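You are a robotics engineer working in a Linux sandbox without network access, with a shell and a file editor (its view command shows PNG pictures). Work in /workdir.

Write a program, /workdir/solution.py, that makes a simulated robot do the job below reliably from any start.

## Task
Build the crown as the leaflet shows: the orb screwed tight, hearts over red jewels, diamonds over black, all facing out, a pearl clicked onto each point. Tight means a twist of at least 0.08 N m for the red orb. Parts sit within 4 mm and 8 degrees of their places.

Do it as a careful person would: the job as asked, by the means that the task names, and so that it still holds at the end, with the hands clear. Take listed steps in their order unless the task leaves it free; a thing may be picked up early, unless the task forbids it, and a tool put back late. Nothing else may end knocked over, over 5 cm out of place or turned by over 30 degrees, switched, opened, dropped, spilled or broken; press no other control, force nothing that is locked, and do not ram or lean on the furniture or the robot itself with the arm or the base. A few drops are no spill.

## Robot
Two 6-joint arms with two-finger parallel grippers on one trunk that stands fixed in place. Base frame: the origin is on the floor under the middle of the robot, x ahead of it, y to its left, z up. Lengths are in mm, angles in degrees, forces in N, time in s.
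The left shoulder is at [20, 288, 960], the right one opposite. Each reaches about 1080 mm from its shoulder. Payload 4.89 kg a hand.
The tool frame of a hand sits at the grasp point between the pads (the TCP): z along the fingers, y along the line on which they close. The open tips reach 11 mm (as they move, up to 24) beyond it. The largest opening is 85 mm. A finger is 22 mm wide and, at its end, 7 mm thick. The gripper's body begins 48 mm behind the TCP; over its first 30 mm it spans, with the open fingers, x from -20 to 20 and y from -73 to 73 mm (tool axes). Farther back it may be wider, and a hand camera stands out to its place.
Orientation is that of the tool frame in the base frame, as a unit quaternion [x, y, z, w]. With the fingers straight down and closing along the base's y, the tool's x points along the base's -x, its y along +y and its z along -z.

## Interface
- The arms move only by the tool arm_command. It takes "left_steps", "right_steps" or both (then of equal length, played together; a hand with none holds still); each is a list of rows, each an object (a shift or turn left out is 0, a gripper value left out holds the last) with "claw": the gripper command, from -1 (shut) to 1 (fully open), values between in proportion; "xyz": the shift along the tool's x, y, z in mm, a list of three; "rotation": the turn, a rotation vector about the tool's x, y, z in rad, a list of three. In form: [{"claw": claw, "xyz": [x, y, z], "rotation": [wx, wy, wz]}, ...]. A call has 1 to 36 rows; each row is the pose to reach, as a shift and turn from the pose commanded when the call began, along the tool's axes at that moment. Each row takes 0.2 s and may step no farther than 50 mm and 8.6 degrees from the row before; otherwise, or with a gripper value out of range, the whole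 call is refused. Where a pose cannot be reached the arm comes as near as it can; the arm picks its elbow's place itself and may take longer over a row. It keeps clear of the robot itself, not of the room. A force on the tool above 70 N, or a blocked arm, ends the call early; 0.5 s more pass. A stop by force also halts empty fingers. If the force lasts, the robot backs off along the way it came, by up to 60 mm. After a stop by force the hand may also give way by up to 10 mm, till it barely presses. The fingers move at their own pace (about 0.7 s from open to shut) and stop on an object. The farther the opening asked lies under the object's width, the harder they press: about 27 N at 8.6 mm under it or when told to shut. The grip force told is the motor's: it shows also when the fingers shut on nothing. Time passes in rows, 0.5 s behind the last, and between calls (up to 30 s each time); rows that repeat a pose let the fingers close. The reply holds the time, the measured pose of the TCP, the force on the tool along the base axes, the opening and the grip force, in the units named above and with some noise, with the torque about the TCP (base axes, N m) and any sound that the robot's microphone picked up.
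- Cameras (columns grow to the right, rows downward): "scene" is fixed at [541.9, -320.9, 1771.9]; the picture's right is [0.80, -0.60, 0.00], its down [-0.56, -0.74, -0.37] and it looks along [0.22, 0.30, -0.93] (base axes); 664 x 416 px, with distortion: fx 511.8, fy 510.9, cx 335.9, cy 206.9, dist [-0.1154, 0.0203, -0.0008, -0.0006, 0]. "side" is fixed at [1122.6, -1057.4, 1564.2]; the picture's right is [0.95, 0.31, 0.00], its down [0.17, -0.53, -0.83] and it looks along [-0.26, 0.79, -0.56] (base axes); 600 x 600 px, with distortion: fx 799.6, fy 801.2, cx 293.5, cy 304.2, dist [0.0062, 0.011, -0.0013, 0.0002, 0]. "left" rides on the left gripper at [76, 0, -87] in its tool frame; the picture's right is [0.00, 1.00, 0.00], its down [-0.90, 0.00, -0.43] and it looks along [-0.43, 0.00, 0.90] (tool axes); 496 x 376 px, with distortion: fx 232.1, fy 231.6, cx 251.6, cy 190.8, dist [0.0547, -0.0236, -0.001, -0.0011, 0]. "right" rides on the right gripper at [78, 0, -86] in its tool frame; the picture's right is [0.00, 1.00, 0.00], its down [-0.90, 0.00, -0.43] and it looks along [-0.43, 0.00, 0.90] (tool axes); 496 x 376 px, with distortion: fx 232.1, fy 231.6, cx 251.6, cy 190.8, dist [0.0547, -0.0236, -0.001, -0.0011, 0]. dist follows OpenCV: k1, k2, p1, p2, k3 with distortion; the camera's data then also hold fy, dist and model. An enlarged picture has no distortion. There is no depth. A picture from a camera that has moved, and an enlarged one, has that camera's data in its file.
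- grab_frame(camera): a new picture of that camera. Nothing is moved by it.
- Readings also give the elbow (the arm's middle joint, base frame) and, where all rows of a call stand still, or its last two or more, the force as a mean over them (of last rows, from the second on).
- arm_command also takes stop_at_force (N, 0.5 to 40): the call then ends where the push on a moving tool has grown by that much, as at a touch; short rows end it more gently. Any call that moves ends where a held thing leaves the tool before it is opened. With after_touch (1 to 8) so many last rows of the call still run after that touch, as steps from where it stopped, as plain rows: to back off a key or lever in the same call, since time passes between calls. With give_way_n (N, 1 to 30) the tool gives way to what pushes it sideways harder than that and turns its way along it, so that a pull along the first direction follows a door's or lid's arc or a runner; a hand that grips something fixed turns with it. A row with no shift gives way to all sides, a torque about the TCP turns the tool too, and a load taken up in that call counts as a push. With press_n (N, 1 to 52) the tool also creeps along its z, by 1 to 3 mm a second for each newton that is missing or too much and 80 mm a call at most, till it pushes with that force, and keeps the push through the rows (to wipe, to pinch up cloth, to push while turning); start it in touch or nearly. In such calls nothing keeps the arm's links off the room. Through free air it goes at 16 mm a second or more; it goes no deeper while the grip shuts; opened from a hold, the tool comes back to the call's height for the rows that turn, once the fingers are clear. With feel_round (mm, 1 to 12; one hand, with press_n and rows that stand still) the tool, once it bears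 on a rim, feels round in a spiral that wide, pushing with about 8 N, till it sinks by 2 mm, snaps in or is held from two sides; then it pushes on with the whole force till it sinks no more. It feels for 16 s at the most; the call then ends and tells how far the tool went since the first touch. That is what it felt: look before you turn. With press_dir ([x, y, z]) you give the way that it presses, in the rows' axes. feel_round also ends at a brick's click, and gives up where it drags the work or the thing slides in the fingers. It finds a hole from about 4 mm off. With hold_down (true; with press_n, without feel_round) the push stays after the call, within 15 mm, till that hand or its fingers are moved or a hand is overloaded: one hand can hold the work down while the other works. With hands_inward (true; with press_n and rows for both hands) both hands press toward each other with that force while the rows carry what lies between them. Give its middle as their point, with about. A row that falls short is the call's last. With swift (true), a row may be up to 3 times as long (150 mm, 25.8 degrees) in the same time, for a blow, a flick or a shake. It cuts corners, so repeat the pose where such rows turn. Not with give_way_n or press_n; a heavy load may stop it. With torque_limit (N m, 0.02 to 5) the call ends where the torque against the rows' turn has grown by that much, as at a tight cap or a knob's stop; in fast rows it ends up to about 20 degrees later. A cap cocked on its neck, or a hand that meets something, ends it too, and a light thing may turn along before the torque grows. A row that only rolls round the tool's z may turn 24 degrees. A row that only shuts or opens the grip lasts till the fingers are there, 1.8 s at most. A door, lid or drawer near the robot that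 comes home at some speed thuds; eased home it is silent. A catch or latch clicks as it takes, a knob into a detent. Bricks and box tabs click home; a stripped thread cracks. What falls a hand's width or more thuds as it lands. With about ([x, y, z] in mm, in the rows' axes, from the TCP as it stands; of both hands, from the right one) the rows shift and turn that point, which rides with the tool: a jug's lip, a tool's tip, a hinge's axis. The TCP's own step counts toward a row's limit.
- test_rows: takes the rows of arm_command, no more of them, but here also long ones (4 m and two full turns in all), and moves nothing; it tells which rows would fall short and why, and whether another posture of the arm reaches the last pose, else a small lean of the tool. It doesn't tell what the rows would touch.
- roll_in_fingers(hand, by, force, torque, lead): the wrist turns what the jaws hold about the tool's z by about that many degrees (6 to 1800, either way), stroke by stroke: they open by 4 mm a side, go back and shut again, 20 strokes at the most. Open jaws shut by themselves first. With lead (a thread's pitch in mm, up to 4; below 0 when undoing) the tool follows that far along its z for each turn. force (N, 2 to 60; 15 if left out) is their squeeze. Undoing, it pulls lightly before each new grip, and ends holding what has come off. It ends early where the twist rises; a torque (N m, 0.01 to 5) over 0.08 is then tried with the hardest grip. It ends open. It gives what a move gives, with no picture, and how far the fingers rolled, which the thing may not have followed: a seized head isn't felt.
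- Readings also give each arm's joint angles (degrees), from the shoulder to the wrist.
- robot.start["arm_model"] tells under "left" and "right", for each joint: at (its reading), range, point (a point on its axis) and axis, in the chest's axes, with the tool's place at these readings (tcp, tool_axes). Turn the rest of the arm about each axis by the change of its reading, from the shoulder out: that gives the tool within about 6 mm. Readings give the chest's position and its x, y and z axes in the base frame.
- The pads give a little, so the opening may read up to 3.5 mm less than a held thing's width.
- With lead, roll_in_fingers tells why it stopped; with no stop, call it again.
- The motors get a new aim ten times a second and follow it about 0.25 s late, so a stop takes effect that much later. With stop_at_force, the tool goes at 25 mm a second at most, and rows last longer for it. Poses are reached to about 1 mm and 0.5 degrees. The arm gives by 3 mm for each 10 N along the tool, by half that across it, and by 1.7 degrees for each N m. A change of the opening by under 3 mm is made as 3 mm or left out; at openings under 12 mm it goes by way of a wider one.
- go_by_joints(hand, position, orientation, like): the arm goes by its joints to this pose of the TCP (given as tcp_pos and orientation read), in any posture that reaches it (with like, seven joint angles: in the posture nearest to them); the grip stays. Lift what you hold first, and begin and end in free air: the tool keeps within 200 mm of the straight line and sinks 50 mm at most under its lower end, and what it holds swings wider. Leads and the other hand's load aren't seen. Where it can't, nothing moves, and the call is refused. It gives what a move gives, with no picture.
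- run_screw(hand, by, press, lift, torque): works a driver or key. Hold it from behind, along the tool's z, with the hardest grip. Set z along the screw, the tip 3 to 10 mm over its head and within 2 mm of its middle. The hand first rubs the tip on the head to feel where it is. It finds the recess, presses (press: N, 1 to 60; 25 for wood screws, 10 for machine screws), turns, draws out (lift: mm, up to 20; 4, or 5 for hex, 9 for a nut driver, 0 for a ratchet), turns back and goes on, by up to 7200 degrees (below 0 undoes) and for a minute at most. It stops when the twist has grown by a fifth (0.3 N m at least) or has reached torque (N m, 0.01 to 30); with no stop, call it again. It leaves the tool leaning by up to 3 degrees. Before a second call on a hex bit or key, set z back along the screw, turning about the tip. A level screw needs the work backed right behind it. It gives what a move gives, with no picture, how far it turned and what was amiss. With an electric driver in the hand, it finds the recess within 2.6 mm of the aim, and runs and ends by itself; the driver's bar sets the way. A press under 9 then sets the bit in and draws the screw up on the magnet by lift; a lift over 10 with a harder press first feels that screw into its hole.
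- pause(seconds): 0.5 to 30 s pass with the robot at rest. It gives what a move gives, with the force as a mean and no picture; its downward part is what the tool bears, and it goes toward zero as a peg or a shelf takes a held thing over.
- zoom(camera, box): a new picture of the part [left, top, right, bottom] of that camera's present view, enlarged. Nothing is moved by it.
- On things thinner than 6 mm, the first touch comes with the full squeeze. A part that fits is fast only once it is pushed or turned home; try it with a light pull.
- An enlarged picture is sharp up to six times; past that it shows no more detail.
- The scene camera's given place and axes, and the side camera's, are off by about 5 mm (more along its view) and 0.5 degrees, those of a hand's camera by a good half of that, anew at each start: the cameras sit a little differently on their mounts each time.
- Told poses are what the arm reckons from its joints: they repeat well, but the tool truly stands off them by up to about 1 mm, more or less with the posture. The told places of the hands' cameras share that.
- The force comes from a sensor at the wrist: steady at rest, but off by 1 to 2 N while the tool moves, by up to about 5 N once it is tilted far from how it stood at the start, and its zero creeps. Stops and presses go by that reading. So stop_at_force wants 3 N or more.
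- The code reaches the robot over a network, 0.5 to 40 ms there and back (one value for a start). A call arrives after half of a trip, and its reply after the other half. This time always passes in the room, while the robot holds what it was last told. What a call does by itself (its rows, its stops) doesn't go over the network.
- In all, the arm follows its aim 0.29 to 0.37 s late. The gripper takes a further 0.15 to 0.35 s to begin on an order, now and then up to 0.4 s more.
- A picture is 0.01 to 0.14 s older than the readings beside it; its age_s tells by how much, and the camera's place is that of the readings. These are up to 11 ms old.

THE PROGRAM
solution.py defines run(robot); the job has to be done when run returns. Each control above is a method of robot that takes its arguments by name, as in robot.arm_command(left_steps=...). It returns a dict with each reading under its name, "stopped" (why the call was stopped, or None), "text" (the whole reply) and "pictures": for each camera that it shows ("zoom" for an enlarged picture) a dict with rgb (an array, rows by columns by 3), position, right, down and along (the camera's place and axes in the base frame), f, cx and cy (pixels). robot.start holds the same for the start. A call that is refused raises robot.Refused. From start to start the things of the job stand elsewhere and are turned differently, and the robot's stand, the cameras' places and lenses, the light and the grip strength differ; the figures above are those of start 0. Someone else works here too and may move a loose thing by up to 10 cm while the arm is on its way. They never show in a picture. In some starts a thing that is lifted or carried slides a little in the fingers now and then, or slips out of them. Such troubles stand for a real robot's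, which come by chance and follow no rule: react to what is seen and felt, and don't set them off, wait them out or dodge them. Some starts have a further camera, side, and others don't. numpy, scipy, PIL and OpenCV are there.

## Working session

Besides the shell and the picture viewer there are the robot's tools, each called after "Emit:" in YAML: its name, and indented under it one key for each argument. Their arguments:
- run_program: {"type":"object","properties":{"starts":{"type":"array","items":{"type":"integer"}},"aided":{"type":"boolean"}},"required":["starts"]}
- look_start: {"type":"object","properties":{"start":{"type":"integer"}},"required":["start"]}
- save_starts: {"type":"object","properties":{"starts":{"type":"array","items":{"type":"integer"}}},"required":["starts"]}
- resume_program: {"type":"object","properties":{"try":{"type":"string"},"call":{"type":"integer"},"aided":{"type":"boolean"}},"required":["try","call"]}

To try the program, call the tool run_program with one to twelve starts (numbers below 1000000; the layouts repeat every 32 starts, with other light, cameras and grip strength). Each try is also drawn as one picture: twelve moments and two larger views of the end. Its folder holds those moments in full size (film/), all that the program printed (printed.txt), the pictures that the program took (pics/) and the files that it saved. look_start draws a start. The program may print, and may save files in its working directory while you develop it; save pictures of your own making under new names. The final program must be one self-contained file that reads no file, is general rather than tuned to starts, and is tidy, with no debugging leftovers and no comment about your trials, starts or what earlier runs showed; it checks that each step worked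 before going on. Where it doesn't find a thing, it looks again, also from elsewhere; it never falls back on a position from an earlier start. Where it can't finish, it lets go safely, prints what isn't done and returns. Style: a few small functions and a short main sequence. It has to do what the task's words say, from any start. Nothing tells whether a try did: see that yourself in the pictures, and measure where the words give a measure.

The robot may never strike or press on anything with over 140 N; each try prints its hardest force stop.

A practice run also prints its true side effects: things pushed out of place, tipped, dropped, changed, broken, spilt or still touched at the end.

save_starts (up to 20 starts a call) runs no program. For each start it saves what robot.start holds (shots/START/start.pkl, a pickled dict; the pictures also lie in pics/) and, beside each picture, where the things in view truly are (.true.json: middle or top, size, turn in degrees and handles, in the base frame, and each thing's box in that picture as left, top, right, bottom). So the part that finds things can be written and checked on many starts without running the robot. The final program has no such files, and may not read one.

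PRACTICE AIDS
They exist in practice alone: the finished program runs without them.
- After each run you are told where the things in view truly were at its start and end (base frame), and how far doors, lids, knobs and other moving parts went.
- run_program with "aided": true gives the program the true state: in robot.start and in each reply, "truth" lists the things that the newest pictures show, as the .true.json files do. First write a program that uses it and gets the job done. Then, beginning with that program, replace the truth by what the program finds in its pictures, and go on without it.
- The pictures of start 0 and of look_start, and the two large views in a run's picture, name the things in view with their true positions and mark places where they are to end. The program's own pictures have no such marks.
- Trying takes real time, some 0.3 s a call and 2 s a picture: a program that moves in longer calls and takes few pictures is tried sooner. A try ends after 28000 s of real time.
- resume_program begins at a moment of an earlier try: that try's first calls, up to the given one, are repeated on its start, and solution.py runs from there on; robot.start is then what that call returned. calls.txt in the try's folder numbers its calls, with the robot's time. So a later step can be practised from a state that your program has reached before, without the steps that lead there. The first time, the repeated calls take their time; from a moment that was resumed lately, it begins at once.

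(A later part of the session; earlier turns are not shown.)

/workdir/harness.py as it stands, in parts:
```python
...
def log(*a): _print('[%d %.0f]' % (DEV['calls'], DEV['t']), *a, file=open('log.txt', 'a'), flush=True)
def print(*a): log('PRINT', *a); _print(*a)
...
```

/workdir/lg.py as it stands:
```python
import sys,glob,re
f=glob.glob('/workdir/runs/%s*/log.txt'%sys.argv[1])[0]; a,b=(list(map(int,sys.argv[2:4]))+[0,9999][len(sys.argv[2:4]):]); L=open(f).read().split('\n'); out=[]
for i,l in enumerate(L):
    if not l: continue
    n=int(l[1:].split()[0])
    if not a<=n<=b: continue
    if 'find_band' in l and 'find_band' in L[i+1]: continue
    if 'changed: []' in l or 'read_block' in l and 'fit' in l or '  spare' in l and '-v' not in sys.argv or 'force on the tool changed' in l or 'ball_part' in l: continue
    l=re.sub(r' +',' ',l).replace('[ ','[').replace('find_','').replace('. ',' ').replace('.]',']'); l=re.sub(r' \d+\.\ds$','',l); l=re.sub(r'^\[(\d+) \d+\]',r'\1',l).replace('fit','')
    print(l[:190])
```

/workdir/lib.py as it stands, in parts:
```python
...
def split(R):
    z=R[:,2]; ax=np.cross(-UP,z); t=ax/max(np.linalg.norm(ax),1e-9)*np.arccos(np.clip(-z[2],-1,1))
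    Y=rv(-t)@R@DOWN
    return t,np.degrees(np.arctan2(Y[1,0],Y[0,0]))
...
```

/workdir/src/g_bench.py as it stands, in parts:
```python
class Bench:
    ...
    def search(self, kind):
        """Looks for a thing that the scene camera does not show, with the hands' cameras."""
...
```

Emit:
run_program:
  starts: [66,38,54,52,64,57,73,47,60,82,46,55]
  aided: true

```text
start 66: the program ran to its end; ended at 970 s after 440 calls; force stops 0; side effects: none; picture: runs/020_start66/film.png
truly, at the start (base frame, mm): crown band middle [809.0, -77.0, 776.0], turned -177.0 degrees; tall heart point middle [755.0, 150.0, 799.0], turned -69.0 degrees; short diamond point middle [746.0, -244.0, 788.0], turned -91.0 degrees; tall heart point middle [886.0, 199.0, 799.0], turned -69.0 degrees; short diamond point middle [820.0, 174.0, 788.0], turned -69.0 degrees; tall heart point middle [886.0, -245.0, 799.0], turned -91.0 degrees; short diamond point middle [816.0, -245.0, 788.0], turned -91.0 degrees; pearl middle [1036.0, 10.0, 750.0], turned 51.0 degrees; pearl middle [657.0, -131.0, 750.0], turned 144.0 degrees; pearl middle [1009.0, 192.0, 750.0], turned -159.0 degrees; pearl middle [655.0, -194.0, 750.0], turned 20.0 degrees; pearl middle [809.0, 72.0, 750.0], turned 78.0 degrees; pearl middle [785.0, -309.0, 750.0], turned 34.0 degrees; red orb middle [668.0, 4.0, 754.0], turned 151.0 degrees; slotted block middle [816.0, -245.0, 753.0], turned -91.0 degrees; rib section middle [688.0, -571.0, 754.0], turned -82.0 degrees
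truly, at the end (base frame, mm): crown band middle [815.0, -76.0, 776.0], turned -74.0 degrees; tall heart point middle [870.0, -129.0, 818.0], turned 46.0 degrees; short diamond point middle [759.0, -24.0, 807.0], turned -134.0 degrees; tall heart point middle [741.0, -98.0, 818.0], turned -73.0 degrees; short diamond point middle [888.0, -55.0, 807.0], turned 106.0 degrees; tall heart point middle [833.0, -2.0, 818.0], turned 166.0 degrees; short diamond point middle [797.0, -151.0, 807.0], turned -14.0 degrees; pearl middle [686.0, -194.0, 749.0], turned 100.0 degrees; pearl middle [759.0, -24.0, 852.0], turned 60.0 degrees; pearl middle [870.0, -129.0, 874.0], turned 97.0 degrees; pearl middle [833.0, -2.0, 874.0], turned -59.0 degrees; pearl middle [888.0, -55.0, 852.0], turned -26.0 degrees; pearl middle [741.0, -98.0, 874.0], turned 48.0 degrees; red orb middle [815.0, -76.0, 823.0], turned -44.0 degrees
Trouble: the diamond is not where it was expected
A pearl sits on its pin, but no click was heard.
Not done: []

start 38: the program ran to its end; ended at 1095 s after 477 calls; force stops 0; side effects: crown pearl is still touched; picture: runs/020_start38/film.png
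truly, at the start (base frame, mm): crown band middle [868.0, 30.0, 776.0], turned -98.0 degrees; tall heart point middle [770.0, 204.0, 799.0], turned -95.0 degrees; short diamond point middle [788.0, -194.0, 788.0], turned -91.0 degrees; tall heart point middle [910.0, 193.0, 799.0], turned -95.0 degrees; short diamond point middle [840.0, 199.0, 788.0], turned -95.0 degrees; tall heart point middle [928.0, -198.0, 799.0], turned -91.0 degrees; short diamond point middle [858.0, -196.0, 788.0], turned -91.0 degrees; pearl middle [1025.0, 267.0, 750.0], turned -91.0 degrees; pearl middle [719.0, -177.0, 750.0], turned -179.0 degrees; pearl middle [673.0, 215.0, 750.0], turned 137.0 degrees; pearl middle [776.0, -384.0, 750.0], turned 8.0 degrees; pearl middle [718.0, 17.0, 750.0], turned 178.0 degrees; pearl middle [699.0, -102.0, 750.0], turned 116.0 degrees; red orb middle [875.0, -105.0, 754.0], turned 0.0 degrees; slotted block middle [858.0, -196.0, 753.0], turned -91.0 degrees
truly, at the end (base frame, mm): crown band middle [874.0, 24.0, 776.0], turned -65.0 degrees; tall heart point middle [805.0, -9.0, 818.0], turned -65.0 degrees; short diamond point middle [943.0, 56.0, 807.0], turned 115.0 degrees; tall heart point middle [923.0, -35.0, 818.0], turned 54.0 degrees; short diamond point middle [811.0, 68.0, 807.0], turned -125.0 degrees; tall heart point middle [880.0, 100.0, 818.0], turned 175.0 degrees; short diamond point middle [740.0, -220.0, 747.0], turned -104.0 degrees; pearl middle [1025.0, 267.0, 750.0], turned -91.0 degrees; pearl middle [719.0, -177.0, 750.0], turned -179.0 degrees; pearl middle [811.0, 68.0, 852.0], turned 123.0 degrees; pearl middle [382.0, -500.0, 1078.0], turned 20.0 degrees; pearl middle [880.0, 100.0, 874.0], turned -176.0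 degrees; pearl middle [805.0, -9.0, 874.0], turned 122.0 degrees; red orb middle [874.0, 24.0, 823.0], turned -85.0 degrees
Trouble: no heart can be brought to the crown
Trouble: the diamond is not where it was expected
Trouble: the diamond is not where it was expected
Trouble: the right hand was stopped: stopped in row 5 (right hand): the held thing left the tool; the commanded pose is now the measured one
Trouble: the heart is not where it was expected
Trouble: the heart is not where it was expected
Trouble: the heart is not where it was expected
Not done: ['diamond', 'pearl', 'pearl', 'pearl']

start 54: the program ran to its end; ended at 1061 s after 482 calls; force stops 0; side effects: none; picture: runs/020_start54/film.png
truly, at the start (base frame, mm): crown band middle [839.0, 17.0, 776.0], turned -180.0 degrees; tall heart point middle [668.0, 191.0, 799.0], turned -82.0 degrees; short diamond point middle [719.0, -160.0, 788.0], turned -90.0 degrees; tall heart point middle [806.0, 211.0, 799.0], turned -82.0 degrees; short diamond point middle [737.0, 201.0, 788.0], turned -82.0 degrees; tall heart point middle [859.0, -161.0, 799.0], turned -90.0 degrees; short diamond point middle [789.0, -161.0, 788.0], turned -90.0 degrees; pearl middle [978.0, 26.0, 750.0], turned 21.0 degrees; pearl middle [656.0, 42.0, 750.0], turned -37.0 degrees; pearl middle [731.0, 331.0, 750.0], turned -29.0 degrees; pearl middle [641.0, -237.0, 750.0], turned -36.0 degrees; pearl middle [781.0, 304.0, 750.0], turned 170.0 degrees; pearl middle [749.0, -277.0, 750.0], turned 14.0 degrees; red orb middle [728.0, -382.0, 754.0], turned 29.0 degrees; slotted block middle [737.0, 201.0, 753.0], turned -82.0 degrees; slotted block middle [789.0, -161.0, 753.0], turned -90.0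 degrees
truly, at the end (base frame, mm): crown band middle [834.0, 20.0, 776.0], turned 135.0 degrees; tall heart point middle [760.0, 40.0, 818.0], turned -105.0 degrees; short diamond point middle [779.0, -34.0, 807.0], turned -45.0 degrees; tall heart point middle [853.0, -54.0, 818.0], turned 15.0 degrees; short diamond point middle [815.0, 94.0, 807.0], turned -165.0 degrees; tall heart point middle [889.0, 74.0, 818.0], turned 135.0 degrees; short diamond point middle [908.0, 0.0, 807.0], turned 75.0 degrees; pearl middle [908.0, 0.0, 852.0], turned 89.0 degrees; pearl middle [815.0, 94.0, 852.0], turned -33.0 degrees; pearl middle [760.0, 40.0, 874.0], turned -38.0 degrees; pearl middle [779.0, -34.0, 852.0], turned -30.0 degrees; pearl middle [889.0, 74.0, 874.0], turned 149.0 degrees; pearl middle [853.0, -54.0, 874.0], turned 42.0 degrees; red orb middle [834.0, 20.0, 823.0], turned 163.0 degrees
Trouble: the heart is not where it was expected
Not done: []

start 52: the program ran to its end; ended at 421 s after 182 calls; force stops 0; side effects: crown point is still touched; picture: runs/020_start52/film.png
truly, at the start (base frame, mm): crown band middle [838.0, -50.0, 776.0], turned 56.0 degrees; tall heart point middle [778.0, 136.0, 799.0], turned -90.0 degrees; short diamond point middle [809.0, -237.0, 788.0], turned -96.0 degrees; tall heart point middle [918.0, 135.0, 799.0], turned -90.0 degrees; short diamond point middle [848.0, 136.0, 788.0], turned -90.0 degrees; tall heart point middle [948.0, -252.0, 799.0], turned -96.0 degrees; short diamond point middle [878.0, -245.0, 788.0], turned -96.0 degrees; pearl middle [995.0, 9.0, 750.0], turned 79.0 degrees; pearl middle [704.0, -364.0, 750.0], turned 54.0 degrees; pearl middle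 [703.0, 198.0, 750.0], turned 69.0 degrees; pearl middle [818.0, -372.0, 750.0], turned -38.0 degrees; pearl middle [1003.0, 77.0, 750.0], turned -56.0 degrees; pearl middle [721.0, -300.0, 750.0], turned 107.0 degrees; red orb middle [701.0, -245.0, 754.0], turned -178.0 degrees; slotted block middle [848.0, 136.0, 753.0], turned -90.0 degrees
truly, at the end (base frame, mm): crown band middle [841.0, -50.0, 776.0], turned 53.0 degrees; tall heart point middle [381.0, 501.0, 1072.0], turned 180.0 degrees; short diamond point middle [809.0, -237.0, 788.0], turned -96.0 degrees; tall heart point middle [918.0, 135.0, 799.0], turned -90.0 degrees; short diamond point middle [848.0, 136.0, 788.0], turned -90.0 degrees; tall heart point middle [948.0, -252.0, 799.0], turned -96.0 degrees; short diamond point middle [878.0, -245.0, 788.0], turned -96.0 degrees; pearl middle [995.0, 9.0, 750.0], turned 79.0 degrees; pearl middle [704.0, -364.0, 750.0], turned 54.0 degrees; pearl middle [703.0, 198.0, 750.0], turned 69.0 degrees; pearl middle [818.0, -372.0, 750.0], turned -38.0 degrees; pearl middle [1003.0, 77.0, 750.0], turned -56.0 degrees; pearl middle [721.0, -300.0, 750.0], turned 107.0 degrees; red orb middle [841.0, -50.0, 823.0], turned -176.0 degrees
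Trouble: the heart is not where it was expected
Trouble: the heart is not where it was expected
Trouble: no heart can be brought to the crown
Not done: ['heart', 'heart', 'heart', 'diamond', 'diamond', 'diamond', 'pearl', 'pearl', 'pearl', 'pearl', 'pearl', 'pearl']

start 64: the program ran to its end; ended at 1232 s after 601 calls; force stops 0; side effects: none; picture: runs/020_start64/film.png
truly, at the start (base frame, mm): crown band middle [860.0, -39.0, 776.0], turned 49.0 degrees; tall heart point middle [708.0, 69.0, 799.0], turned -50.0 degrees; short diamond point middle [868.0, -246.0, 788.0], turned -45.0 degrees; tall heart point middle [816.0, 159.0, 799.0], turned -50.0 degrees; short diamond point middle [762.0, 114.0, 788.0], turned -50.0 degrees; tall heart point middle [966.0, -146.0, 799.0], turned -45.0 degrees; short diamond point middle [917.0, -196.0, 788.0], turned -45.0 degrees; pearl middle [556.0, 216.0, 750.0], turned -114.0 degrees; pearl middle [903.0, -314.0, 750.0], turned 83.0 degrees; pearl middle [603.0, 121.0, 750.0], turned -49.0 degrees; pearl middle [945.0, -259.0, 750.0], turned -121.0 degrees; pearl middle [659.0, -129.0, 750.0], turned -48.0 degrees; pearl middle [869.0, -354.0, 750.0], turned 3.0 degrees; red orb middle [698.0, -167.0, 754.0], turned -100.0 degrees; slotted block middle [762.0, 114.0, 753.0], turned -50.0 degrees
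truly, at the end (base frame, mm): crown band middle [865.0, -38.0, 776.0], turned -117.0 degrees; tall heart point middle [929.0, 4.0, 818.0], turned 123.0 degrees; short diamond point middle [800.0, -79.0, 807.0], turned -57.0 degrees; tall heart point middle [868.0, -114.0, 818.0], turned 3.0 degrees; short diamond point middle [861.0, 39.0, 807.0], turned -177.0 degrees; tall heart point middle [797.0, -3.0, 818.0], turned -117.0 degrees; short diamond point middle [933.0, -73.0, 807.0], turned 63.0 degrees; pearl middle [797.0, -3.0, 874.0], turned -142.0 degrees; pearl middle [933.0, -73.0, 852.0], turned 94.0 degrees; pearl middle [861.0, 39.0, 852.0], turned -56.0 degrees; pearl middle [929.0, 4.0, 874.0], turned -47.0 degrees; pearl middle [800.0, -79.0, 852.0], turned -35.0 degrees; pearl middle [868.0, -114.0, 874.0], turned 17.0 degrees; red orb middle [865.0, -38.0, 823.0], turned 33.0 degrees
Trouble: the orb is not where it was expected
Trouble: no heart can be brought to the crown
Trouble: no heart can be brought to the crown
Trouble: no heart can be brought to the crown
Not done: []

start 57: the program ran to its end; ended at 973 s after 433 calls; force stops 0; side effects: none; picture: runs/020_start57/film.png
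truly, at the start (base frame, mm): crown band middle [791.0, -36.0, 776.0], turned 180.0 degrees; tall heart point middle [735.0, 194.0, 799.0], turned -89.0 degrees; short diamond point middle [725.0, -249.0, 788.0], turned -67.0 degrees; tall heart point middle [875.0, 197.0, 799.0], turned -89.0 degrees; short diamond point middle [805.0, 195.0, 788.0], turned -89.0 degrees; tall heart point middle [853.0, -193.0, 799.0], turned -67.0 degrees; short diamond point middle [789.0, -221.0, 788.0], turned -67.0 degrees; pearl middle [721.0, 287.0, 750.0], turned 34.0 degrees; pearl middle [966.0, -197.0, 750.0], turned -121.0 degrees; pearl middle [828.0, 329.0, 750.0], turned -9.0 degrees; pearl middle [637.0, -32.0, 750.0], turned 114.0 degrees; pearl middle [915.0, 47.0, 750.0], turned -108.0 degrees; pearl middle [636.0, -389.0, 750.0], turned -49.0 degrees; red orb middle [627.0, -136.0, 754.0], turned 117.0 degrees; slotted block middle [805.0, 195.0, 753.0], turned -89.0 degrees; rib section middle [688.0, -521.0, 754.0], turned -82.0 degrees
truly, at the end (base frame, mm): crown band middle [796.0, -33.0, 776.0], turned 73.0 degrees; tall heart point middle [779.0, 42.0, 818.0], turned -167.0 degrees; short diamond point middle [722.0, -10.0, 807.0], turned -107.0 degrees; tall heart point middle [739.0, -85.0, 818.0], turned -47.0 degrees; short diamond point middle [852.0, 19.0, 807.0], turned 133.0 degrees; tall heart point middle [868.0, -55.0, 818.0], turned 73.0 degrees; short diamond point middle [812.0, -108.0, 807.0], turned 13.0 degrees; pearl middle [852.0, 19.0, 852.0], turned -63.0 degrees; pearl middle [739.0, -85.0, 874.0], turned -178.0 degrees; pearl middle [868.0, -55.0, 874.0], turned -112.0 degrees; pearl middle [722.0, -10.0, 852.0], turned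 37.0 degrees; pearl middle [812.0, -108.0, 852.0], turned -60.0 degrees; pearl middle [779.0, 42.0, 874.0], turned -86.0 degrees; red orb middle [796.0, -33.0, 823.0], turned 62.0 degrees
Trouble: the orb is not where it was expected
Not done: []

start 73: the program ran to its end; ended at 518 s after 260 calls; force stops 0; side effects: crown point is still touched; picture: runs/020_start73/film.png
truly, at the start (base frame, mm): crown band middle [913.0, 133.0, 776.0], turned 175.0 degrees; tall heart point middle [783.0, 297.0, 799.0], turned -90.0 degrees; short diamond point middle [776.0, -114.0, 788.0], turned -84.0 degrees; tall heart point middle [923.0, 297.0, 799.0], turned -90.0 degrees; short diamond point middle [853.0, 297.0, 788.0], turned -90.0 degrees; tall heart point middle [915.0, -98.0, 799.0], turned -84.0 degrees; short diamond point middle [845.0, -106.0, 788.0], turned -84.0 degrees; pearl middle [787.0, 201.0, 750.0], turned 159.0 degrees; pearl middle [884.0, -19.0, 750.0], turned 25.0 degrees; pearl middle [840.0, 393.0, 750.0], turned -135.0 degrees; pearl middle [676.0, -157.0, 750.0], turned -68.0 degrees; pearl middle [772.0, 437.0, 750.0], turned -69.0 degrees; pearl middle [974.0, -225.0, 750.0], turned -137.0 degrees; red orb middle [718.0, 113.0, 754.0], turned -89.0 degrees; rib section middle [738.0, -421.0, 754.0], turned -82.0 degrees; belly section middle [853.0, -420.0, 754.0], turned -78.0 degrees
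truly, at the end (base frame, mm): crown band middle [917.0, 133.0, 776.0], turned 176.0 degrees; tall heart point middle [381.0, 500.0, 1077.0], turned 180.0 degrees; short diamond point middle [776.0, -114.0, 788.0], turned -84.0 degrees; tall heart point middle [923.0, 297.0, 799.0], turned -90.0 degrees; short diamond point middle [853.0, 297.0, 788.0], turned -90.0 degrees; tall heart point middle [915.0, -98.0, 799.0], turned -84.0 degrees; short diamond point middle [845.0, -106.0, 788.0], turned -84.0 degrees; pearl middle [787.0, 201.0, 750.0], turned 159.0 degrees; pearl middle [884.0, -19.0, 750.0], turned 25.0 degrees; pearl middle [840.0, 393.0, 750.0], turned -135.0 degrees; pearl middle [676.0, -157.0, 750.0], turned -68.0 degrees; pearl middle [772.0, 437.0, 750.0], turned -69.0 degrees; pearl middle [974.0, -225.0, 750.0], turned -137.0 degrees; red orb middle [917.0, 133.0, 823.0], turned 165.0 degrees
Trouble: no heart can be brought to the crown
Trouble: no heart can be brought to the crown
Trouble: no heart can be brought to the crown
Not done: ['heart', 'heart', 'heart', 'diamond', 'diamond', 'diamond', 'pearl', 'pearl', 'pearl', 'pearl', 'pearl', 'pearl']

start 47: the program ran to its end; ended at 544 s after 280 calls; force stops 0; side effects: crown point is still touched; picture: runs/020_start47/film.png
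truly, at the start (base frame, mm): crown band middle [898.0, -63.0, 776.0], turned -86.0 degrees; tall heart point middle [827.0, 157.0, 799.0], turned -65.0 degrees; short diamond point middle [785.0, -268.0, 788.0], turned -101.0 degrees; tall heart point middle [954.0, 217.0, 799.0], turned -65.0 degrees; short diamond point middle [891.0, 187.0, 788.0], turned -65.0 degrees; tall heart point middle [923.0, -294.0, 799.0], turned -101.0 degrees; short diamond point middle [854.0, -281.0, 788.0], turned -101.0 degrees; pearl middle [773.0, -144.0, 750.0], turned 159.0 degrees; pearl middle [662.0, -354.0, 750.0], turned -170.0 degrees; pearl middle [772.0, 46.0, 750.0], turned -36.0 degrees; pearl middle [728.0, -20.0, 750.0], turned -63.0 degrees; pearl middle [688.0, 136.0, 750.0], turned 75.0 degrees; pearl middle [680.0, -67.0, 750.0], turned -91.0 degrees; red orb middle [851.0, -397.0, 754.0], turned -122.0 degrees; slotted block middle [854.0, -281.0, 753.0], turned -101.0 degrees; rib section middle [688.0, -571.0, 754.0], turned -82.0 degrees
truly, at the end (base frame, mm): crown band middle [900.0, -64.0, 776.0], turned -87.0 degrees; tall heart point middle [379.0, 500.0, 1074.0], turned -180.0 degrees; short diamond point middle [785.0, -268.0, 788.0], turned -101.0 degrees; tall heart point middle [954.0, 216.0, 799.0], turned -65.0 degrees; short diamond point middle [890.0, 187.0, 788.0], turned -65.0 degrees; tall heart point middle [923.0, -294.0, 799.0], turned -101.0 degrees; short diamond point middle [854.0, -281.0, 788.0], turned -101.0 degrees; pearl middle [773.0, -144.0, 750.0], turned 159.0 degrees; pearl middle [662.0, -354.0, 750.0], turned -170.0 degrees; pearl middle [772.0, 46.0, 750.0], turned -36.0 degrees; pearl middle [728.0, -20.0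, 750.0], turned -63.0 degrees; pearl middle [688.0, 136.0, 750.0], turned 75.0 degrees; pearl middle [680.0, -67.0, 750.0], turned -91.0 degrees; red orb middle [900.0, -64.0, 823.0], turned -157.0 degrees
Trouble: no heart can be brought to the crown
Trouble: no heart can be brought to the crown
Trouble: no heart can be brought to the crown
Not done: ['heart', 'heart', 'heart', 'diamond', 'diamond', 'diamond', 'pearl', 'pearl', 'pearl', 'pearl', 'pearl', 'pearl']

start 60: the program ran to its end; ended at 1025 s after 452 calls; force stops 0; side effects: none; picture: runs/020_start60/film.png
truly, at the start (base frame, mm): crown band middle [923.0, -73.0, 776.0], turned 10.0 degrees; tall heart point middle [733.0, 141.0, 799.0], turned -73.0 degrees; short diamond point middle [789.0, -263.0, 788.0], turned -113.0 degrees; tall heart point middle [867.0, 183.0, 799.0], turned -73.0 degrees; short diamond point middle [800.0, 162.0, 788.0], turned -73.0 degrees; tall heart point middle [918.0, -317.0, 799.0], turned -113.0 degrees; short diamond point middle [853.0, -290.0, 788.0], turned -113.0 degrees; pearl middle [741.0, -70.0, 750.0], turned -157.0 degrees; pearl middle [682.0, -279.0, 750.0], turned 164.0 degrees; pearl middle [862.0, 260.0, 750.0], turned -89.0 degrees; pearl middle [936.0, -410.0, 750.0], turned 134.0 degrees; pearl middle [788.0, 18.0, 750.0], turned 133.0 degrees; pearl middle [692.0, -196.0, 750.0], turned 70.0 degrees; red orb middle [863.0, -414.0, 754.0], turned -129.0 degrees; slotted block middle [800.0, 162.0, 753.0], turned -73.0 degrees; slotted block middle [853.0, -290.0, 753.0], turned -113.0 degrees
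truly, at the end (base frame, mm): crown band middle [925.0, -72.0, 776.0], turned 148.0 degrees; tall heart point middle [848.0, -70.0, 818.0], turned -92.0 degrees; short diamond point middle [1001.0, -75.0, 807.0], turned 88.0 degrees; tall heart point middle [965.0, -7.0, 818.0], turned 148.0 degrees; short diamond point middle [889.0, -5.0, 807.0], turned -152.0 degrees; tall heart point middle [961.0, -140.0, 818.0], turned 28.0 degrees; short diamond point middle [884.0, -137.0, 807.0], turned -32.0 degrees; pearl middle [889.0, -5.0, 852.0], turned -158.0 degrees; pearl middle [848.0, -70.0, 874.0], turned -177.0 degrees; pearl middle [965.0, -7.0, 874.0], turned -109.0 degrees; pearl middle [1001.0, -75.0, 852.0], turned 174.0 degrees; pearl middle [961.0, -140.0, 874.0], turned 131.0 degrees; pearl middle [884.0, -137.0, 852.0], turned 70.0 degrees; red orb middle [925.0, -72.0, 823.0], turned -58.0 degrees
Not done: []

start 82: the program ran to its end; ended at 833 s after 401 calls; force stops 0; side effects: none; picture: runs/020_start82/film.png
truly, at the start (base frame, mm): crown band middle [788.0, 50.0, 776.0], turned 154.0 degrees; tall heart point middle [749.0, 248.0, 799.0], turned -95.0 degrees; short diamond point middle [743.0, -155.0, 788.0], turned -86.0 degrees; tall heart point middle [888.0, 235.0, 799.0], turned -95.0 degrees; short diamond point middle [819.0, 242.0, 788.0], turned -95.0 degrees; tall heart point middle [883.0, -146.0, 799.0], turned -86.0 degrees; short diamond point middle [813.0, -151.0, 788.0], turned -86.0 degrees; pearl middle [989.0, 245.0, 750.0], turned 163.0 degrees; pearl middle [960.0, -318.0, 750.0], turned 88.0 degrees; pearl middle [731.0, 339.0, 750.0], turned 63.0 degrees; pearl middle [844.0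, -292.0, 750.0], turned 115.0 degrees; pearl middle [671.0, 228.0, 750.0], turned -137.0 degrees; pearl middle [945.0, -55.0, 750.0], turned -56.0 degrees; red orb middle [661.0, -111.0, 754.0], turned 153.0 degrees; slotted block middle [819.0, 242.0, 753.0], turned -95.0 degrees; slotted block middle [813.0, -151.0, 753.0], turned -86.0 degrees
truly, at the end (base frame, mm): crown band middle [789.0, 50.0, 776.0], turned 150.0 degrees; tall heart point middle [712.0, 50.0, 818.0], turned -90.0 degrees; short diamond point middle [750.0, -16.0, 807.0], turned -30.0 degrees; tall heart point middle [827.0, -16.0, 818.0], turned 30.0 degrees; short diamond point middle [750.0, 116.0, 807.0], turned -150.0 degrees; tall heart point middle [826.0, 117.0, 818.0], turned 150.0 degrees; short diamond point middle [865.0, 51.0, 807.0], turned 90.0 degrees; pearl middle [826.0, 117.0, 874.0], turned 144.0 degrees; pearl middle [827.0, -16.0, 874.0], turned 108.0 degrees; pearl middle [712.0, 50.0, 874.0], turned 47.0 degrees; pearl middle [750.0, -16.0, 852.0], turned 133.0 degrees; pearl middle [750.0, 116.0, 852.0], turned -135.0 degrees; pearl middle [865.0, 51.0, 852.0], turned -37.0 degrees; red orb middle [789.0, 50.0, 823.0], turned 167.0 degrees
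Not done: []

start 46: the program ran to its end; ended at 826 s after 326 calls; force stops 0; side effects: crown point is still touched; picture: runs/020_start46/film.png
truly, at the start (base frame, mm): crown band middle [850.0, -140.0, 776.0], turned 88.0 degrees; tall heart point middle [856.0, 164.0, 799.0], turned -118.0 degrees; short diamond point middle [758.0, -299.0, 788.0], turned -97.0 degrees; tall heart point middle [979.0, 98.0, 799.0], turned -118.0 degrees; short diamond point middle [917.0, 131.0, 788.0], turned -118.0 degrees; tall heart point middle [897.0, -316.0, 799.0], turned -97.0 degrees; short diamond point middle [828.0, -308.0, 788.0], turned -97.0 degrees; pearl middle [883.0, -11.0, 750.0], turned 29.0 degrees; pearl middle [969.0, -302.0, 750.0], turned 121.0 degrees; pearl middle [855.0, 274.0, 750.0], turned 179.0 degrees; pearl middle [1003.0, -188.0, 750.0], turned -90.0 degrees; pearl middle [685.0, 76.0, 750.0], turned -114.0 degrees; pearl middle [640.0, -140.0, 750.0], turned -98.0 degrees; red orb middle [734.0, 133.0, 754.0], turned 6.0 degrees; slotted block middle [828.0, -308.0, 753.0], turned -97.0 degrees
truly, at the end (base frame, mm): crown band middle [848.0, -141.0, 776.0], turned 60.0 degrees; tall heart point middle [848.0, -64.0, 818.0], turned 180.0 degrees; short diamond point middle [782.0, -103.0, 807.0], turned -120.0 degrees; tall heart point middle [782.0, -179.0, 818.0], turned -60.0 degrees; short diamond point middle [918.0, 131.0, 788.0], turned -118.0 degrees; tall heart point middle [914.0, -179.0, 818.0], turned 60.0 degrees; short diamond point middle [374.0, -501.0, 1073.0], turned -2.0 degrees; pearl middle [883.0, -11.0, 750.0], turned 29.0 degrees; pearl middle [969.0, -302.0, 750.0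], turned 121.0 degrees; pearl middle [855.0, 274.0, 750.0], turned 179.0 degrees; pearl middle [1003.0, -188.0, 750.0], turned -90.0 degrees; pearl middle [685.0, 76.0, 750.0], turned -114.0 degrees; pearl middle [640.0, -140.0, 750.0], turned -98.0 degrees; red orb middle [848.0, -141.0, 823.0], turned 131.0 degrees
Trouble: the pearl is not where it was expected
Trouble: the pearl is not where it was expected
Trouble: the pearl is not where it was expected
Trouble: the pearl is not where it was expected
Trouble: the pearl is not where it was expected
Trouble: no diamond can be brought to the crown
Trouble: the diamond is not where it was expected
Not done: ['diamond', 'diamond', 'pearl', 'pearl', 'pearl', 'pearl', 'pearl', 'pearl']

start 55: the program ran to its end; ended at 740 s after 296 calls; force stops 0; side effects: crown point is still touched; picture: runs/020_start55/film.png
truly, at the start (base frame, mm): crown band middle [905.0, -17.0, 776.0], turned -117.0 degrees; tall heart point middle [797.0, 188.0, 799.0], turned -94.0 degrees; short diamond point middle [742.0, -214.0, 788.0], turned -93.0 degrees; tall heart point middle [937.0, 177.0, 799.0], turned -94.0 degrees; short diamond point middle [867.0, 183.0, 788.0], turned -94.0 degrees; tall heart point middle [882.0, -222.0, 799.0], turned -93.0 degrees; short diamond point middle [812.0, -218.0, 788.0], turned -93.0 degrees; pearl middle [716.0, 373.0, 750.0], turned 19.0 degrees; pearl middle [803.0, -402.0, 750.0], turned 160.0 degrees; pearl middle [632.0, 111.0, 750.0], turned 55.0 degrees; pearl middle [735.0, -63.0, 750.0], turned 142.0 degrees; pearl middle [952.0, 334.0, 750.0], turned -47.0 degrees; pearl middle [676.0, -101.0, 750.0], turned -74.0 degrees; red orb middle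 [753.0, 325.0, 754.0], turned -14.0 degrees; slotted block middle [867.0, 183.0, 753.0], turned -94.0 degrees; rib section middle [688.0, -521.0, 754.0], turned -82.0 degrees
truly, at the end (base frame, mm): crown band middle [899.0, -16.0, 776.0], turned 127.0 degrees; tall heart point middle [829.0, 14.0, 818.0], turned -113.0 degrees; short diamond point middle [838.0, -62.0, 807.0], turned -53.0 degrees; tall heart point middle [945.0, -147.0, 752.0], turned 16.0 degrees; short diamond point middle [890.0, 60.0, 807.0], turned -173.0 degrees; tall heart point middle [960.0, 30.0, 818.0], turned 127.0 degrees; short diamond point middle [375.0, -498.0, 1068.0], turned 180.0 degrees; pearl middle [716.0, 373.0, 750.0], turned 19.0 degrees; pearl middle [803.0, -402.0, 750.0], turned 160.0 degrees; pearl middle [632.0, 111.0, 750.0], turned 55.0 degrees; pearl middle [735.0, -63.0, 750.0], turned 142.0 degrees; pearl middle [952.0, 334.0, 750.0], turned -47.0 degrees; pearl middle [676.0, -101.0, 750.0], turned -74.0 degrees; red orb middle [899.0, -16.0, 823.0], turned 36.0 degrees
Trouble: the right hand was stopped: stopped in row 8 (right hand): the held thing left the tool; the commanded pose is now the measured one
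Trouble: the diamond is not where it was expected
Trouble: no diamond can be brought to the crown
Trouble: no diamond can be brought to the crown
Not done: ['diamond', 'pearl', 'pearl', 'pearl', 'pearl', 'pearl', 'pearl']
```

```bash
cd /workdir; python3 lg.py 020_start73 85 125 | cut -c1-150; python3 lg.py 020_start47 95 125 | cut -c1-150 | grep -A12 "held_point" | head -24
```

```text
88 015_band_band q 0.75 d [0 0 0] [0.1 -0 -0.1] err [-0.6 -0.1 -0.7] dyaw -0.0 lean 0.3/0
88 take 0.18 left heart at [782.1 296.4 767 ] tilt 30 roll 77 -> [844.6 100.8 785 ] tilt 30 roll 124
91 016_point_heart q 0.65 d [-0.7 -0.5 0.4] [0.3 -0.1 -0.1] err [-0.2 0 0.6] dyaw -0.1 lean 0.3/0
93 touch False off [0 -0.7 -0.6] F [0.4 2.4 0.2] Tz -0.02 w 17.6
95 -> (True, 4.0)
95 put_on heart [844.6 100.8 785 ]
98 017_held_point_heart q 0.64 d [-0 0.2 1.9] [0 0.1 -0 ] err [0.4 -0.3 -1 ] dyaw 0.0 lean 0.4/1
99 018_band_band q 0.88 d [-0.5 -1.1 -0.5] [-0 0.1 0.1] err [0.3 -0.7 -0 ] dyaw 0.0 lean 0.1/0
101 touch False off [-0.4 0.2 1 ] F [-1.2 3 3.4] Tz -0.04 w 4.0
102 SLIDE [0 12.6 -5.6] [10.5 0 0 ]
102 019_held_point_heart q 0.52 d [0 2.8 6.1] [0.3 0 0 ] err [3.6 -8.1 -0.7] dyaw 0.0 lean 11.0/0
103 -> False
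103 put_on heart [845.5 100.2 785.5]
105 SLIDE [0 -14.6 2.4] [-10.5 0 0 ]
105 020_held_point_heart q 0.65 d [-0 0.6 -0.8] [-0.2 0.1 -0.1] err [0.2 -0.6 -1.1] dyaw 0.1 lean 10.7/11
106 021_band_band q 0.86 d [0.4 -0.1 -0.2] [-0.1 0.1 0.2] err [0.5 -0.3 0.3] dyaw 0.2 lean 0.1/0
106 -> False
106 put_on heart [845.7 100.4 785.8]
108 022_held_point_heart q 0.65 d [0.1 0 -1.5] [-0.1 0.1 -0.1] err [-0 -0.5 -0.4] dyaw 0.1 lean 0.3/0
109 023_band_band q 0.88 d [0 0.1 -0.5] [-0 0.1 -0 ] err [0.4 -0.3 -0 ] dyaw 0.2 lean 0.1/0
111 touch False off [-0.3 0.2 0.4] F [0.1 2.2 1.2] Tz -0.07 w 4.0
112 SLIDE [0 12.6 -5.6] [10.5 0 0 ]
112 024_held_point_heart q 0.54 d [-0.1 2.6 5.8] [0.3 0 0 ] err [3.8 -7.9 -0.8] dyaw -0.1 lean 10.8/0
113 -> False
113 put_on heart [845.6 100.3 785.5]
115 SLIDE [0 -14.6 0.4] [-10.5 0 0 ]
115 025_held_point_heart q 0.66 d [0.1 0.2 1.4] [-0.3 0 -0.1] err [-0.3 -0.2 -0 ] dyaw -0.2 lean 10.8/11
116 026_band_band q 0.86 d [0.4 -0.1 -0.4] [-0 0.1 -0.2] err [0.6 -0.1 0.1] dyaw -0.1 lean 0.1/0
116 -> False
116 put_on heart [845.7 100.9 785.6]
118 027_held_point_heart q 0.68 d [-0.1 0.1 -0.1] [0.1 0 -0.1] err [0.6 -0 -0.2] dyaw -0.1 lean 0.5/0
119 028_band_band q 0.88 d [-0.2 -0.2 -0.3] [-0.1 0.2 0.1] err [0.8 -0.4 0.2] dyaw 0.0 lean 0.2/0
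121 touch False off [-0 -0.3 0.3] F [-0.5 2.7 1.4] Tz -0.06 w 4.0
122 SLIDE [0 12.6 -7.6] [10.5 0 0 ]
122 029_held_point_heart q 0.51 d [-0.1 3.1 7.9] [0.2 0 -0 ] err [3.2 -8.2 -0.6] dyaw -0.1 lean 10.7/1
123 -> False
123 put_on heart [846 100.5 785.7]
125 SLIDE [0 -14.6 0.4] [-10.5 0 0 ]
125 030_held_point_heart q 0.67 d [-0.1 0.2 1.4] [-0.3 -0 -0 ] err [-0.2 -0.1 -1.1] dyaw -0.1 lean 10.8/11
118 017_held_point_heart q 0.79 d [0.1 0.4 0.8] [-0.4 -0.1 -0 ] err [0.4 -0.1 -0.3] dyaw 0.1 lean 0.8/1
119 018_band_band q 0.87 d [-0.8 -0.2 -1.6] [0.2 0.1 -0.2] err [-0.6 -0.5 -1.1] dyaw 0.0 lean 0.2/0
121 touch False off [-0.1 0.7 0.3] F [0.7 -0.1 -0.6] Tz -0.06 w 4.0
122 SLIDE [0 11.6 -15.6] [10.5 0 0 ]
122 019_held_point_heart q 0.44 d [0.2 1.1 2.6] [0.8 -0 -0 ] err [-0.2 -6 -14.1] dyaw -0.1 lean 11.3/0
123 -> False
123 put_on heart [821.5 -67.5 784.7]
125 SLIDE [0 -10.6 10.4] [-10.5 0 0 ]
125 020_held_point_heart q 0.81 d [0 0.3 4.6] [-0.7 -0 0 ] err [-0.2 -0.2 -0.9] dyaw -0.1 lean 11.3/11
```

```bash
cd /workdir; cat > ev.py <<'EOF'
import sys,glob,re,subprocess
# events only: troubles, drops, big errors; skips the at-seat false slides
for f in sorted(glob.glob('/workdir/runs/%s*/log.txt'%sys.argv[1])):
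    run=f.split('/')[-2]; L=subprocess.run(['python3','lg.py',run]+sys.argv[2:],capture_output=True,text=True).stdout.split('\n'); out=[]
    for i,l in enumerate(L):
        m=re.search(r'err \[(.*?)\]',l); big=m and max(abs(float(v)) for v in m[1].split())>3.5
        q=re.search(r' q (\d\.\d+)',l); low=q and float(q[1])<0.3 and 'ball' not in l
        if 'PRINT' in l or 'FEEL' in l or 'SLIDE' in l or big or low or ' ! ' in l and 'snap' not in l and 'torque grew' not in l and 'it sank' not in l or '-> (False' in l and 'orb' not in L[i-1]: out.append(l[:140])
    print('##',run); print('\n'.join(out[:int(__import__('os').environ.get('N',25))]))
EOF
python3 lg.py 020_start52 108 150 | cut -c1-140; python3 lg.py 020_start55 | grep -B14 -A6 "left the tool" | head -24 | cut -c1-170;  python3 lg.py 020_start38 | grep -B12 -A5 "left the tool" | head -20 | cut -c1-170
```

```text
108 == survey; left: h h h d d d p p p p p p
111 changed: [('heart point', [381, 499, 1079], 180, 31)]
111 put_on heart [768.2 -79.8 785.9]
114 SLIDE [0 -10.6 10.4] [-10.5 0 0 ]
114 020_held_point_heart q 0.74 d [0.1 -0.5 7 ] [0 0 -0] err [0.4 -0.5 -0.4] dyaw -0.1 lean 10.3/11
115 021_band_band q 0.84 d [0.2 -0.2 -0.4] [-0 0.2 0.1] err [-0.1 -1.2 0.1] dyaw 0.3 lean 0.2/0
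115 -> False
115 put_on heart [768.6 -80 785.7]
117 022_held_point_heart q 0.74 d [0.1 0 0.2] [-0 0 -0] err [0.4 -0.5 -0.2] dyaw 0.4 lean 0.3/0
118 023_band_band q 0.86 d [0.2 -0 -0.2] [-0 0.1 0 ] err [-0.1 -1.1 0.3] dyaw 0.3 lean 0.1/0
120 touch False off [0.5 0.4 0.8] F [-0.1 -0.5 2.3] Tz 0.01 w 4.1
121 SLIDE [0 12.6 -15.6] [10.5 0 0 ]
121 024_held_point_heart q 0.39 d [0.2 0.4 2.2] [1.2 -0 -0 ] err [2.6 -6.6 -14 ] dyaw 0.4 lean 11.9/0
121 PRINT Trouble: the heart is not where it was expected
123 == survey; left: h h h d d d p p p p p p
126 put_on heart [768.6 -80 785.9]
129 SLIDE [0 -10.9 10.3] [-9 0 0]
129 025_held_point_heart q 0.73 d [0.1 0.7 7.1] [-1.5 0 -0 ] err [-0.1 -0.6 -0.7] dyaw -0.1 lean 10.1/10
130 026_band_band q 0.85 d [0 -0.9 -0.4] [-0 0.2 0 ] err [0.7 -1.4 0.1] dyaw 0.4 lean 0.2/0
130 -> False
130 put_on heart [769.5 -80.2 785.7]
132 027_held_point_heart q 0.74 d [0.1 0 0.3] [0 0 -0] err [0.4 0.1 -0.2] dyaw 0.4 lean 0.1/0
133 028_band_band q 0.85 d [0.5 0.2 -0 ] [-0.1 0.1 0.1] err [0.7 -1 0.5] dyaw 0.5 lean 0.2/0
135 touch False off [-0.1 0.3 0.9] F [-0.1 0 2.6] Tz -0.01 w 4.1
136 SLIDE [0 12.6 -11.6] [10.5 0 0 ]
136 029_held_point_heart q 0.50 d [0.1 4.1 11.1] [0.8 -0.1 -0 ] err [3.5 -8.6 -0.4] dyaw 0.3 lean 11.5/0
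137 -> False
137 put_on heart [769.4 -80.1 786 ]
139 SLIDE [0 -15.2 2.5] [-12 0 0]
139 030_held_point_heart q 0.73 d [0.1 0.2 0.3] [0.7 0 0 ] err [0.3 0.1 0.1] dyaw -0.3 lean 11.1/11
140 031_band_band q 0.85 d [0.3 -0.4 -0.3] [-0.1 0.2 -0.1] err [1.2 -1 0.2] dyaw 0.4 lean 0.2/0
140 -> False
140 put_on heart [769.9 -79.9 785.7]
142 032_held_point_heart q 0.72 d [0.1 0 2.1] [0 0 0] err [0 -0.8 0.3] dyaw 0.2 lean 0.1/0
143 033_band_band q 0.86 d [-0.3 0.1 0.2] [-0.1 0.1 0 ] err [1.1 -1.4 0.7] dyaw 0.5 lean 0.2/0
145 touch False off [-1 0.7 0.4] F [-0.8 0.7 2.7] Tz -0.02 w 4.1
146 SLIDE [0 12.6 -13.6] [10.5 0 0 ]
146 034_held_point_heart q 0.48 d [0.1 4.4 12.8] [0.8 -0 -0 ] err [3.1 -8.4 -0.9] dyaw -0.3 lean 11.4/0
147 -> False
147 put_on heart [769.8 -80.4 786.1]
149 SLIDE [0 -15.2 2.5] [-12 0 0]
149 035_held_point_heart q 0.72 d [0.1 0.2 0.4] [0.7 0 0 ] err [-0.2 -0.4 -0.5] dyaw -0.2 lean 11.1/11
150 036_band_band q 0.84 d [0.7 0.4 -0.2] [-0.1 0.2 -0.1] err [0.9 -0.8 0.3] dyaw 0.4 lean 0.2/0
150 -> False
150 put_on heart [769.6 -79.7 785.8]
198 039_held_point_heart q 0.48 d [-0.1 0.2 -0.1] [0.2 -0 0 ] err [-9.1 -1.5 -0.8] dyaw 0.3 lean 0.4/12
199 040_band_band q 0.89 d [0.3 -0.1 0.2] [0.1 0.1 0.1] err [-0.5 0.3 0.7] dyaw 0.1 lean 0.1/0
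201 touch False off [0.4 -0.1 2 ] F [0.5 1.4 2.5] Tz -0.1 w 4.0
202 SLIDE [0 -5.7 10 ] [-1.5 0 0 ]
202 041_held_point_heart q 0.44 d [-0.1 2.1 -8.8] [-1.5 -0 -0 ] err [-10.9 -1.3 0.6] dyaw 0.4 lean 2.9/12
205 042_point_heart q 0.32 d [0.7 0.1 -0.4] [0.7 -0.1 -1 ] err [-15.9 -2.6 -0 ] dyaw 0.1 lean 0.6/0
205 -> True
205 == survey; left: d d d p p p p p p
209 changed: [('crown band', [900, -17, 776], 127, 0), ('heart point', [830, 14, 818], -113, 0), ('heart point', [928, -89, 818], 7, 0), ('heart point', [961, 29, 818], 1
209 take 0.02 right diamond at [742.6 -215.9 767 ] tilt 15 roll 74 -> [841.7 -62.6 786.3] tilt 15 roll 108
212 043_point_diamond q 0.83 d [0.2 -2.2 1 ] [-0.1 -0.1 -0.1] err [0.5 0.3 1.3] dyaw -0.4 lean 0.1/0
214 touch False off [-0.1 0.1 0 ] F [-0.1 0.8 0.1] Tz 0.0 w 18.0
216 -> (True, 4.0)
216 put_on diamond [841.7 -62.6 786.3]
217 ! ['stopped in row 8 (right hand): the held thing left the tool; the commanded pose is now the measured one']
217 PRINT Trouble: the right hand was stopped: stopped in row 8 (right hand): the held thing left the tool; the commanded pose is now the measured one
219 == survey; left: d d d p p p p p p
222 changed: [('amond point', [759, -185, 788], -92, 0), ('amond point', [829, -188, 788], -92, 0)]
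225 044_inspect_block_block q 0.60 d [2.1 4.1 -0.2] [-0 -0.1 2.1] err [0.7 -2 0.3] dyaw 0.1 lean 0.1/0
225 read_block 
225 -> [('diamond', 178), ('diamond', 178)]
225 take -0.01 right diamond at [758.7 -187.6 767 ] tilt 15 roll 74 -> [841.7 -62.6 786.3] tilt 15 roll 108
346 098_band_band q 0.55 d [0.1 -0 0.2] [-0.1 0 1.1] err [-2.3 2.5 0.2] dyaw 0.7 lean 0.6/0
346 put_on diamond [857.9 -44.2 786.2]
351 SLIDE [0 -13.5 -5.1] [-15 0 0]
351 099_held_point_diamond q 0.32 d [0.1 1.1 2.5] [-0.3 0.1 0.1] err [0.8 0.5 0.3] dyaw -2.3 lean 14.8/14
351 PRINT Trouble: the diamond is not where it was expected
353 == survey; left: d p p p p p p
356 changed: [('crown band', [866, 29, 776], -65, 0), ('heart point', [796, -3, 818], -65, 0), ('amond point', [935, 61, 807], 115, 0), ('heart point', [917, -31, 818], 5
356 put_on diamond [857.9 -44.2 786.2]
359 100_held_point_diamond q 0.33 d [0.6 0.5 1.7] [0.1 0.1 0 ] err [0.2 -0.4 0.4] dyaw -1.6 lean 0.9/1
359 PRINT Trouble: the diamond is not where it was expected
361 == survey; left: d p p p p p p
364 put_on diamond [857.9 -44.2 786.2]
366 ! ['heard: thud', 'stopped in row 5 (right hand): the held thing left the tool; the commanded pose is now the measured one']
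366 PRINT Trouble: the right hand was stopped: stopped in row 5 (right hand): the held thing left the tool; the commanded pose is now the measured one
368 == survey; left: d p p p p p p
371 changed: [('amond point', [740, -220, 747], -104, 82)]
371 take 0.32 left pearl at [679.3 212.6 751 ] tilt 15 roll -4 -> [800.8 75.9 852.3] tilt 15 roll -9
373 101_ball_pearl err [0.4 0.2 -0.5] dyaw 0.0 lean 0.0/0
375 touch False off [0.5 0.4 0.5] F [2.9 -1.1 -0.3] Tz 0.06 w 32.5
```

```bash
cd /workdir; cat > sl.py <<'EOF'
import sys,glob,re
for f in sorted(glob.glob('/workdir/runs/%s*/log.txt'%sys.argv[1])):
    out=[];first=False;sl=''
    for l in open(f):
        l=re.sub(r' +',' ',l).replace('[ ','[')
        if ' take ' in l: first=True; sl=''; k=l.split()[5][0]
        if first and 'SLIDE' in l: sl='<'+l.split('SLIDE')[1].strip().replace('. ',' ')+'>'
        if first and 'held_point' in l:
            out.append(k+sl+('' if not sl else l.split(' q ')[1].split()[0]+' err'+re.search(r'err (\[.*?\])',l)[1])); first=False
        if first and 'held_ball_part' in l:
            d=[float(v) for v in re.search(r' d \[(.*?)\]',l)[1].split()]; sl='' if max(map(abs,d))<2 else str(d)
        if first and re.search('held_ball_(orb|pearl)',l):
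            a=float(re.search(r'\] \[(.*?)\]',l)[1].split()[1]); e=[float(v) for v in re.search(r'err \[(.*?)\]',l)[1].split()]; ln=re.search(r'lean (\S+)',l)[1]
            out.append(k+(sl+' %.0f err%s %s'%(a,e,ln) if sl or abs(a)>6 or max(map(abs,e))>2.5 else '')); first=False
        if 'left the tool' in l and 'PRINT' not in l or 'not in the fingers' in l: out.append('DROP(%s@%s)'%(k,l.split()[0][1:]))
    print(f.split('/')[-2][4:],' '.join(out))
EOF
python3 sl.py 020; python3 sl.py 018
```

```text
start38 o h h<[0 14.6 0.4] [10.5 0 0 ]>0.45 err[9.2 1.9 1. ] h d d<[0 0.3 -6 ] [3 0 0.]>0.60 err[-0.1 -0.5 -2.1] d DROP(d@366) p p p p[3.9, 0.0, 2.4] -4 err[1.2, 1.1, -0.4] 5.2/4
start46 o h h h d d
start47 o h
start52 o h
start54 o h h h d d d p p p p p p
start55 o h h h DROP(d@217) d d<[0 -0.3 -8 ] [-3 0 0.]>0.76 err[0. -0.3 -2.7] d<[0 1.3 -6 ] [-1.5 0 0 ]>0.33 err[0.3 -0.3 0.8]
start57 o h h h d d d p p p p p p -7 err[-1.2, 0.7, 0.9] 6.8/0
start60 o h h h<[0 -0.7 8 ] [3 0 0.]>0.45 err[0.6 1.5 1.6] d d d p p p p p p
start64 o h h h d d d p p[-2.8, -0.0, 1.8] -7 err[-2.8, 1.2, 1.5] 6.7/0 p p p[2.4, 0.0, 2.7] -4 err[1.7, -0.1, 2.7] 3.9/1 p
start66 o h h h d d d p p p p p p[0.8, -0.0, 2.3] 10 err[1.3, -3.1, 1.7] 10.4/0
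start73 o h
start82 o h h h d d d p p p p p p
start33 o h h h d d d p p p p p p
start37 o DROP(h@102) DROP(h@112) h h
start43 o h h h d d d p p p p p[2.3, -0.0, -0.9] 4 err[1.6, 0.8, -0.8] 4.7/1 p
start67 o h h h d d d p p p p p p
```

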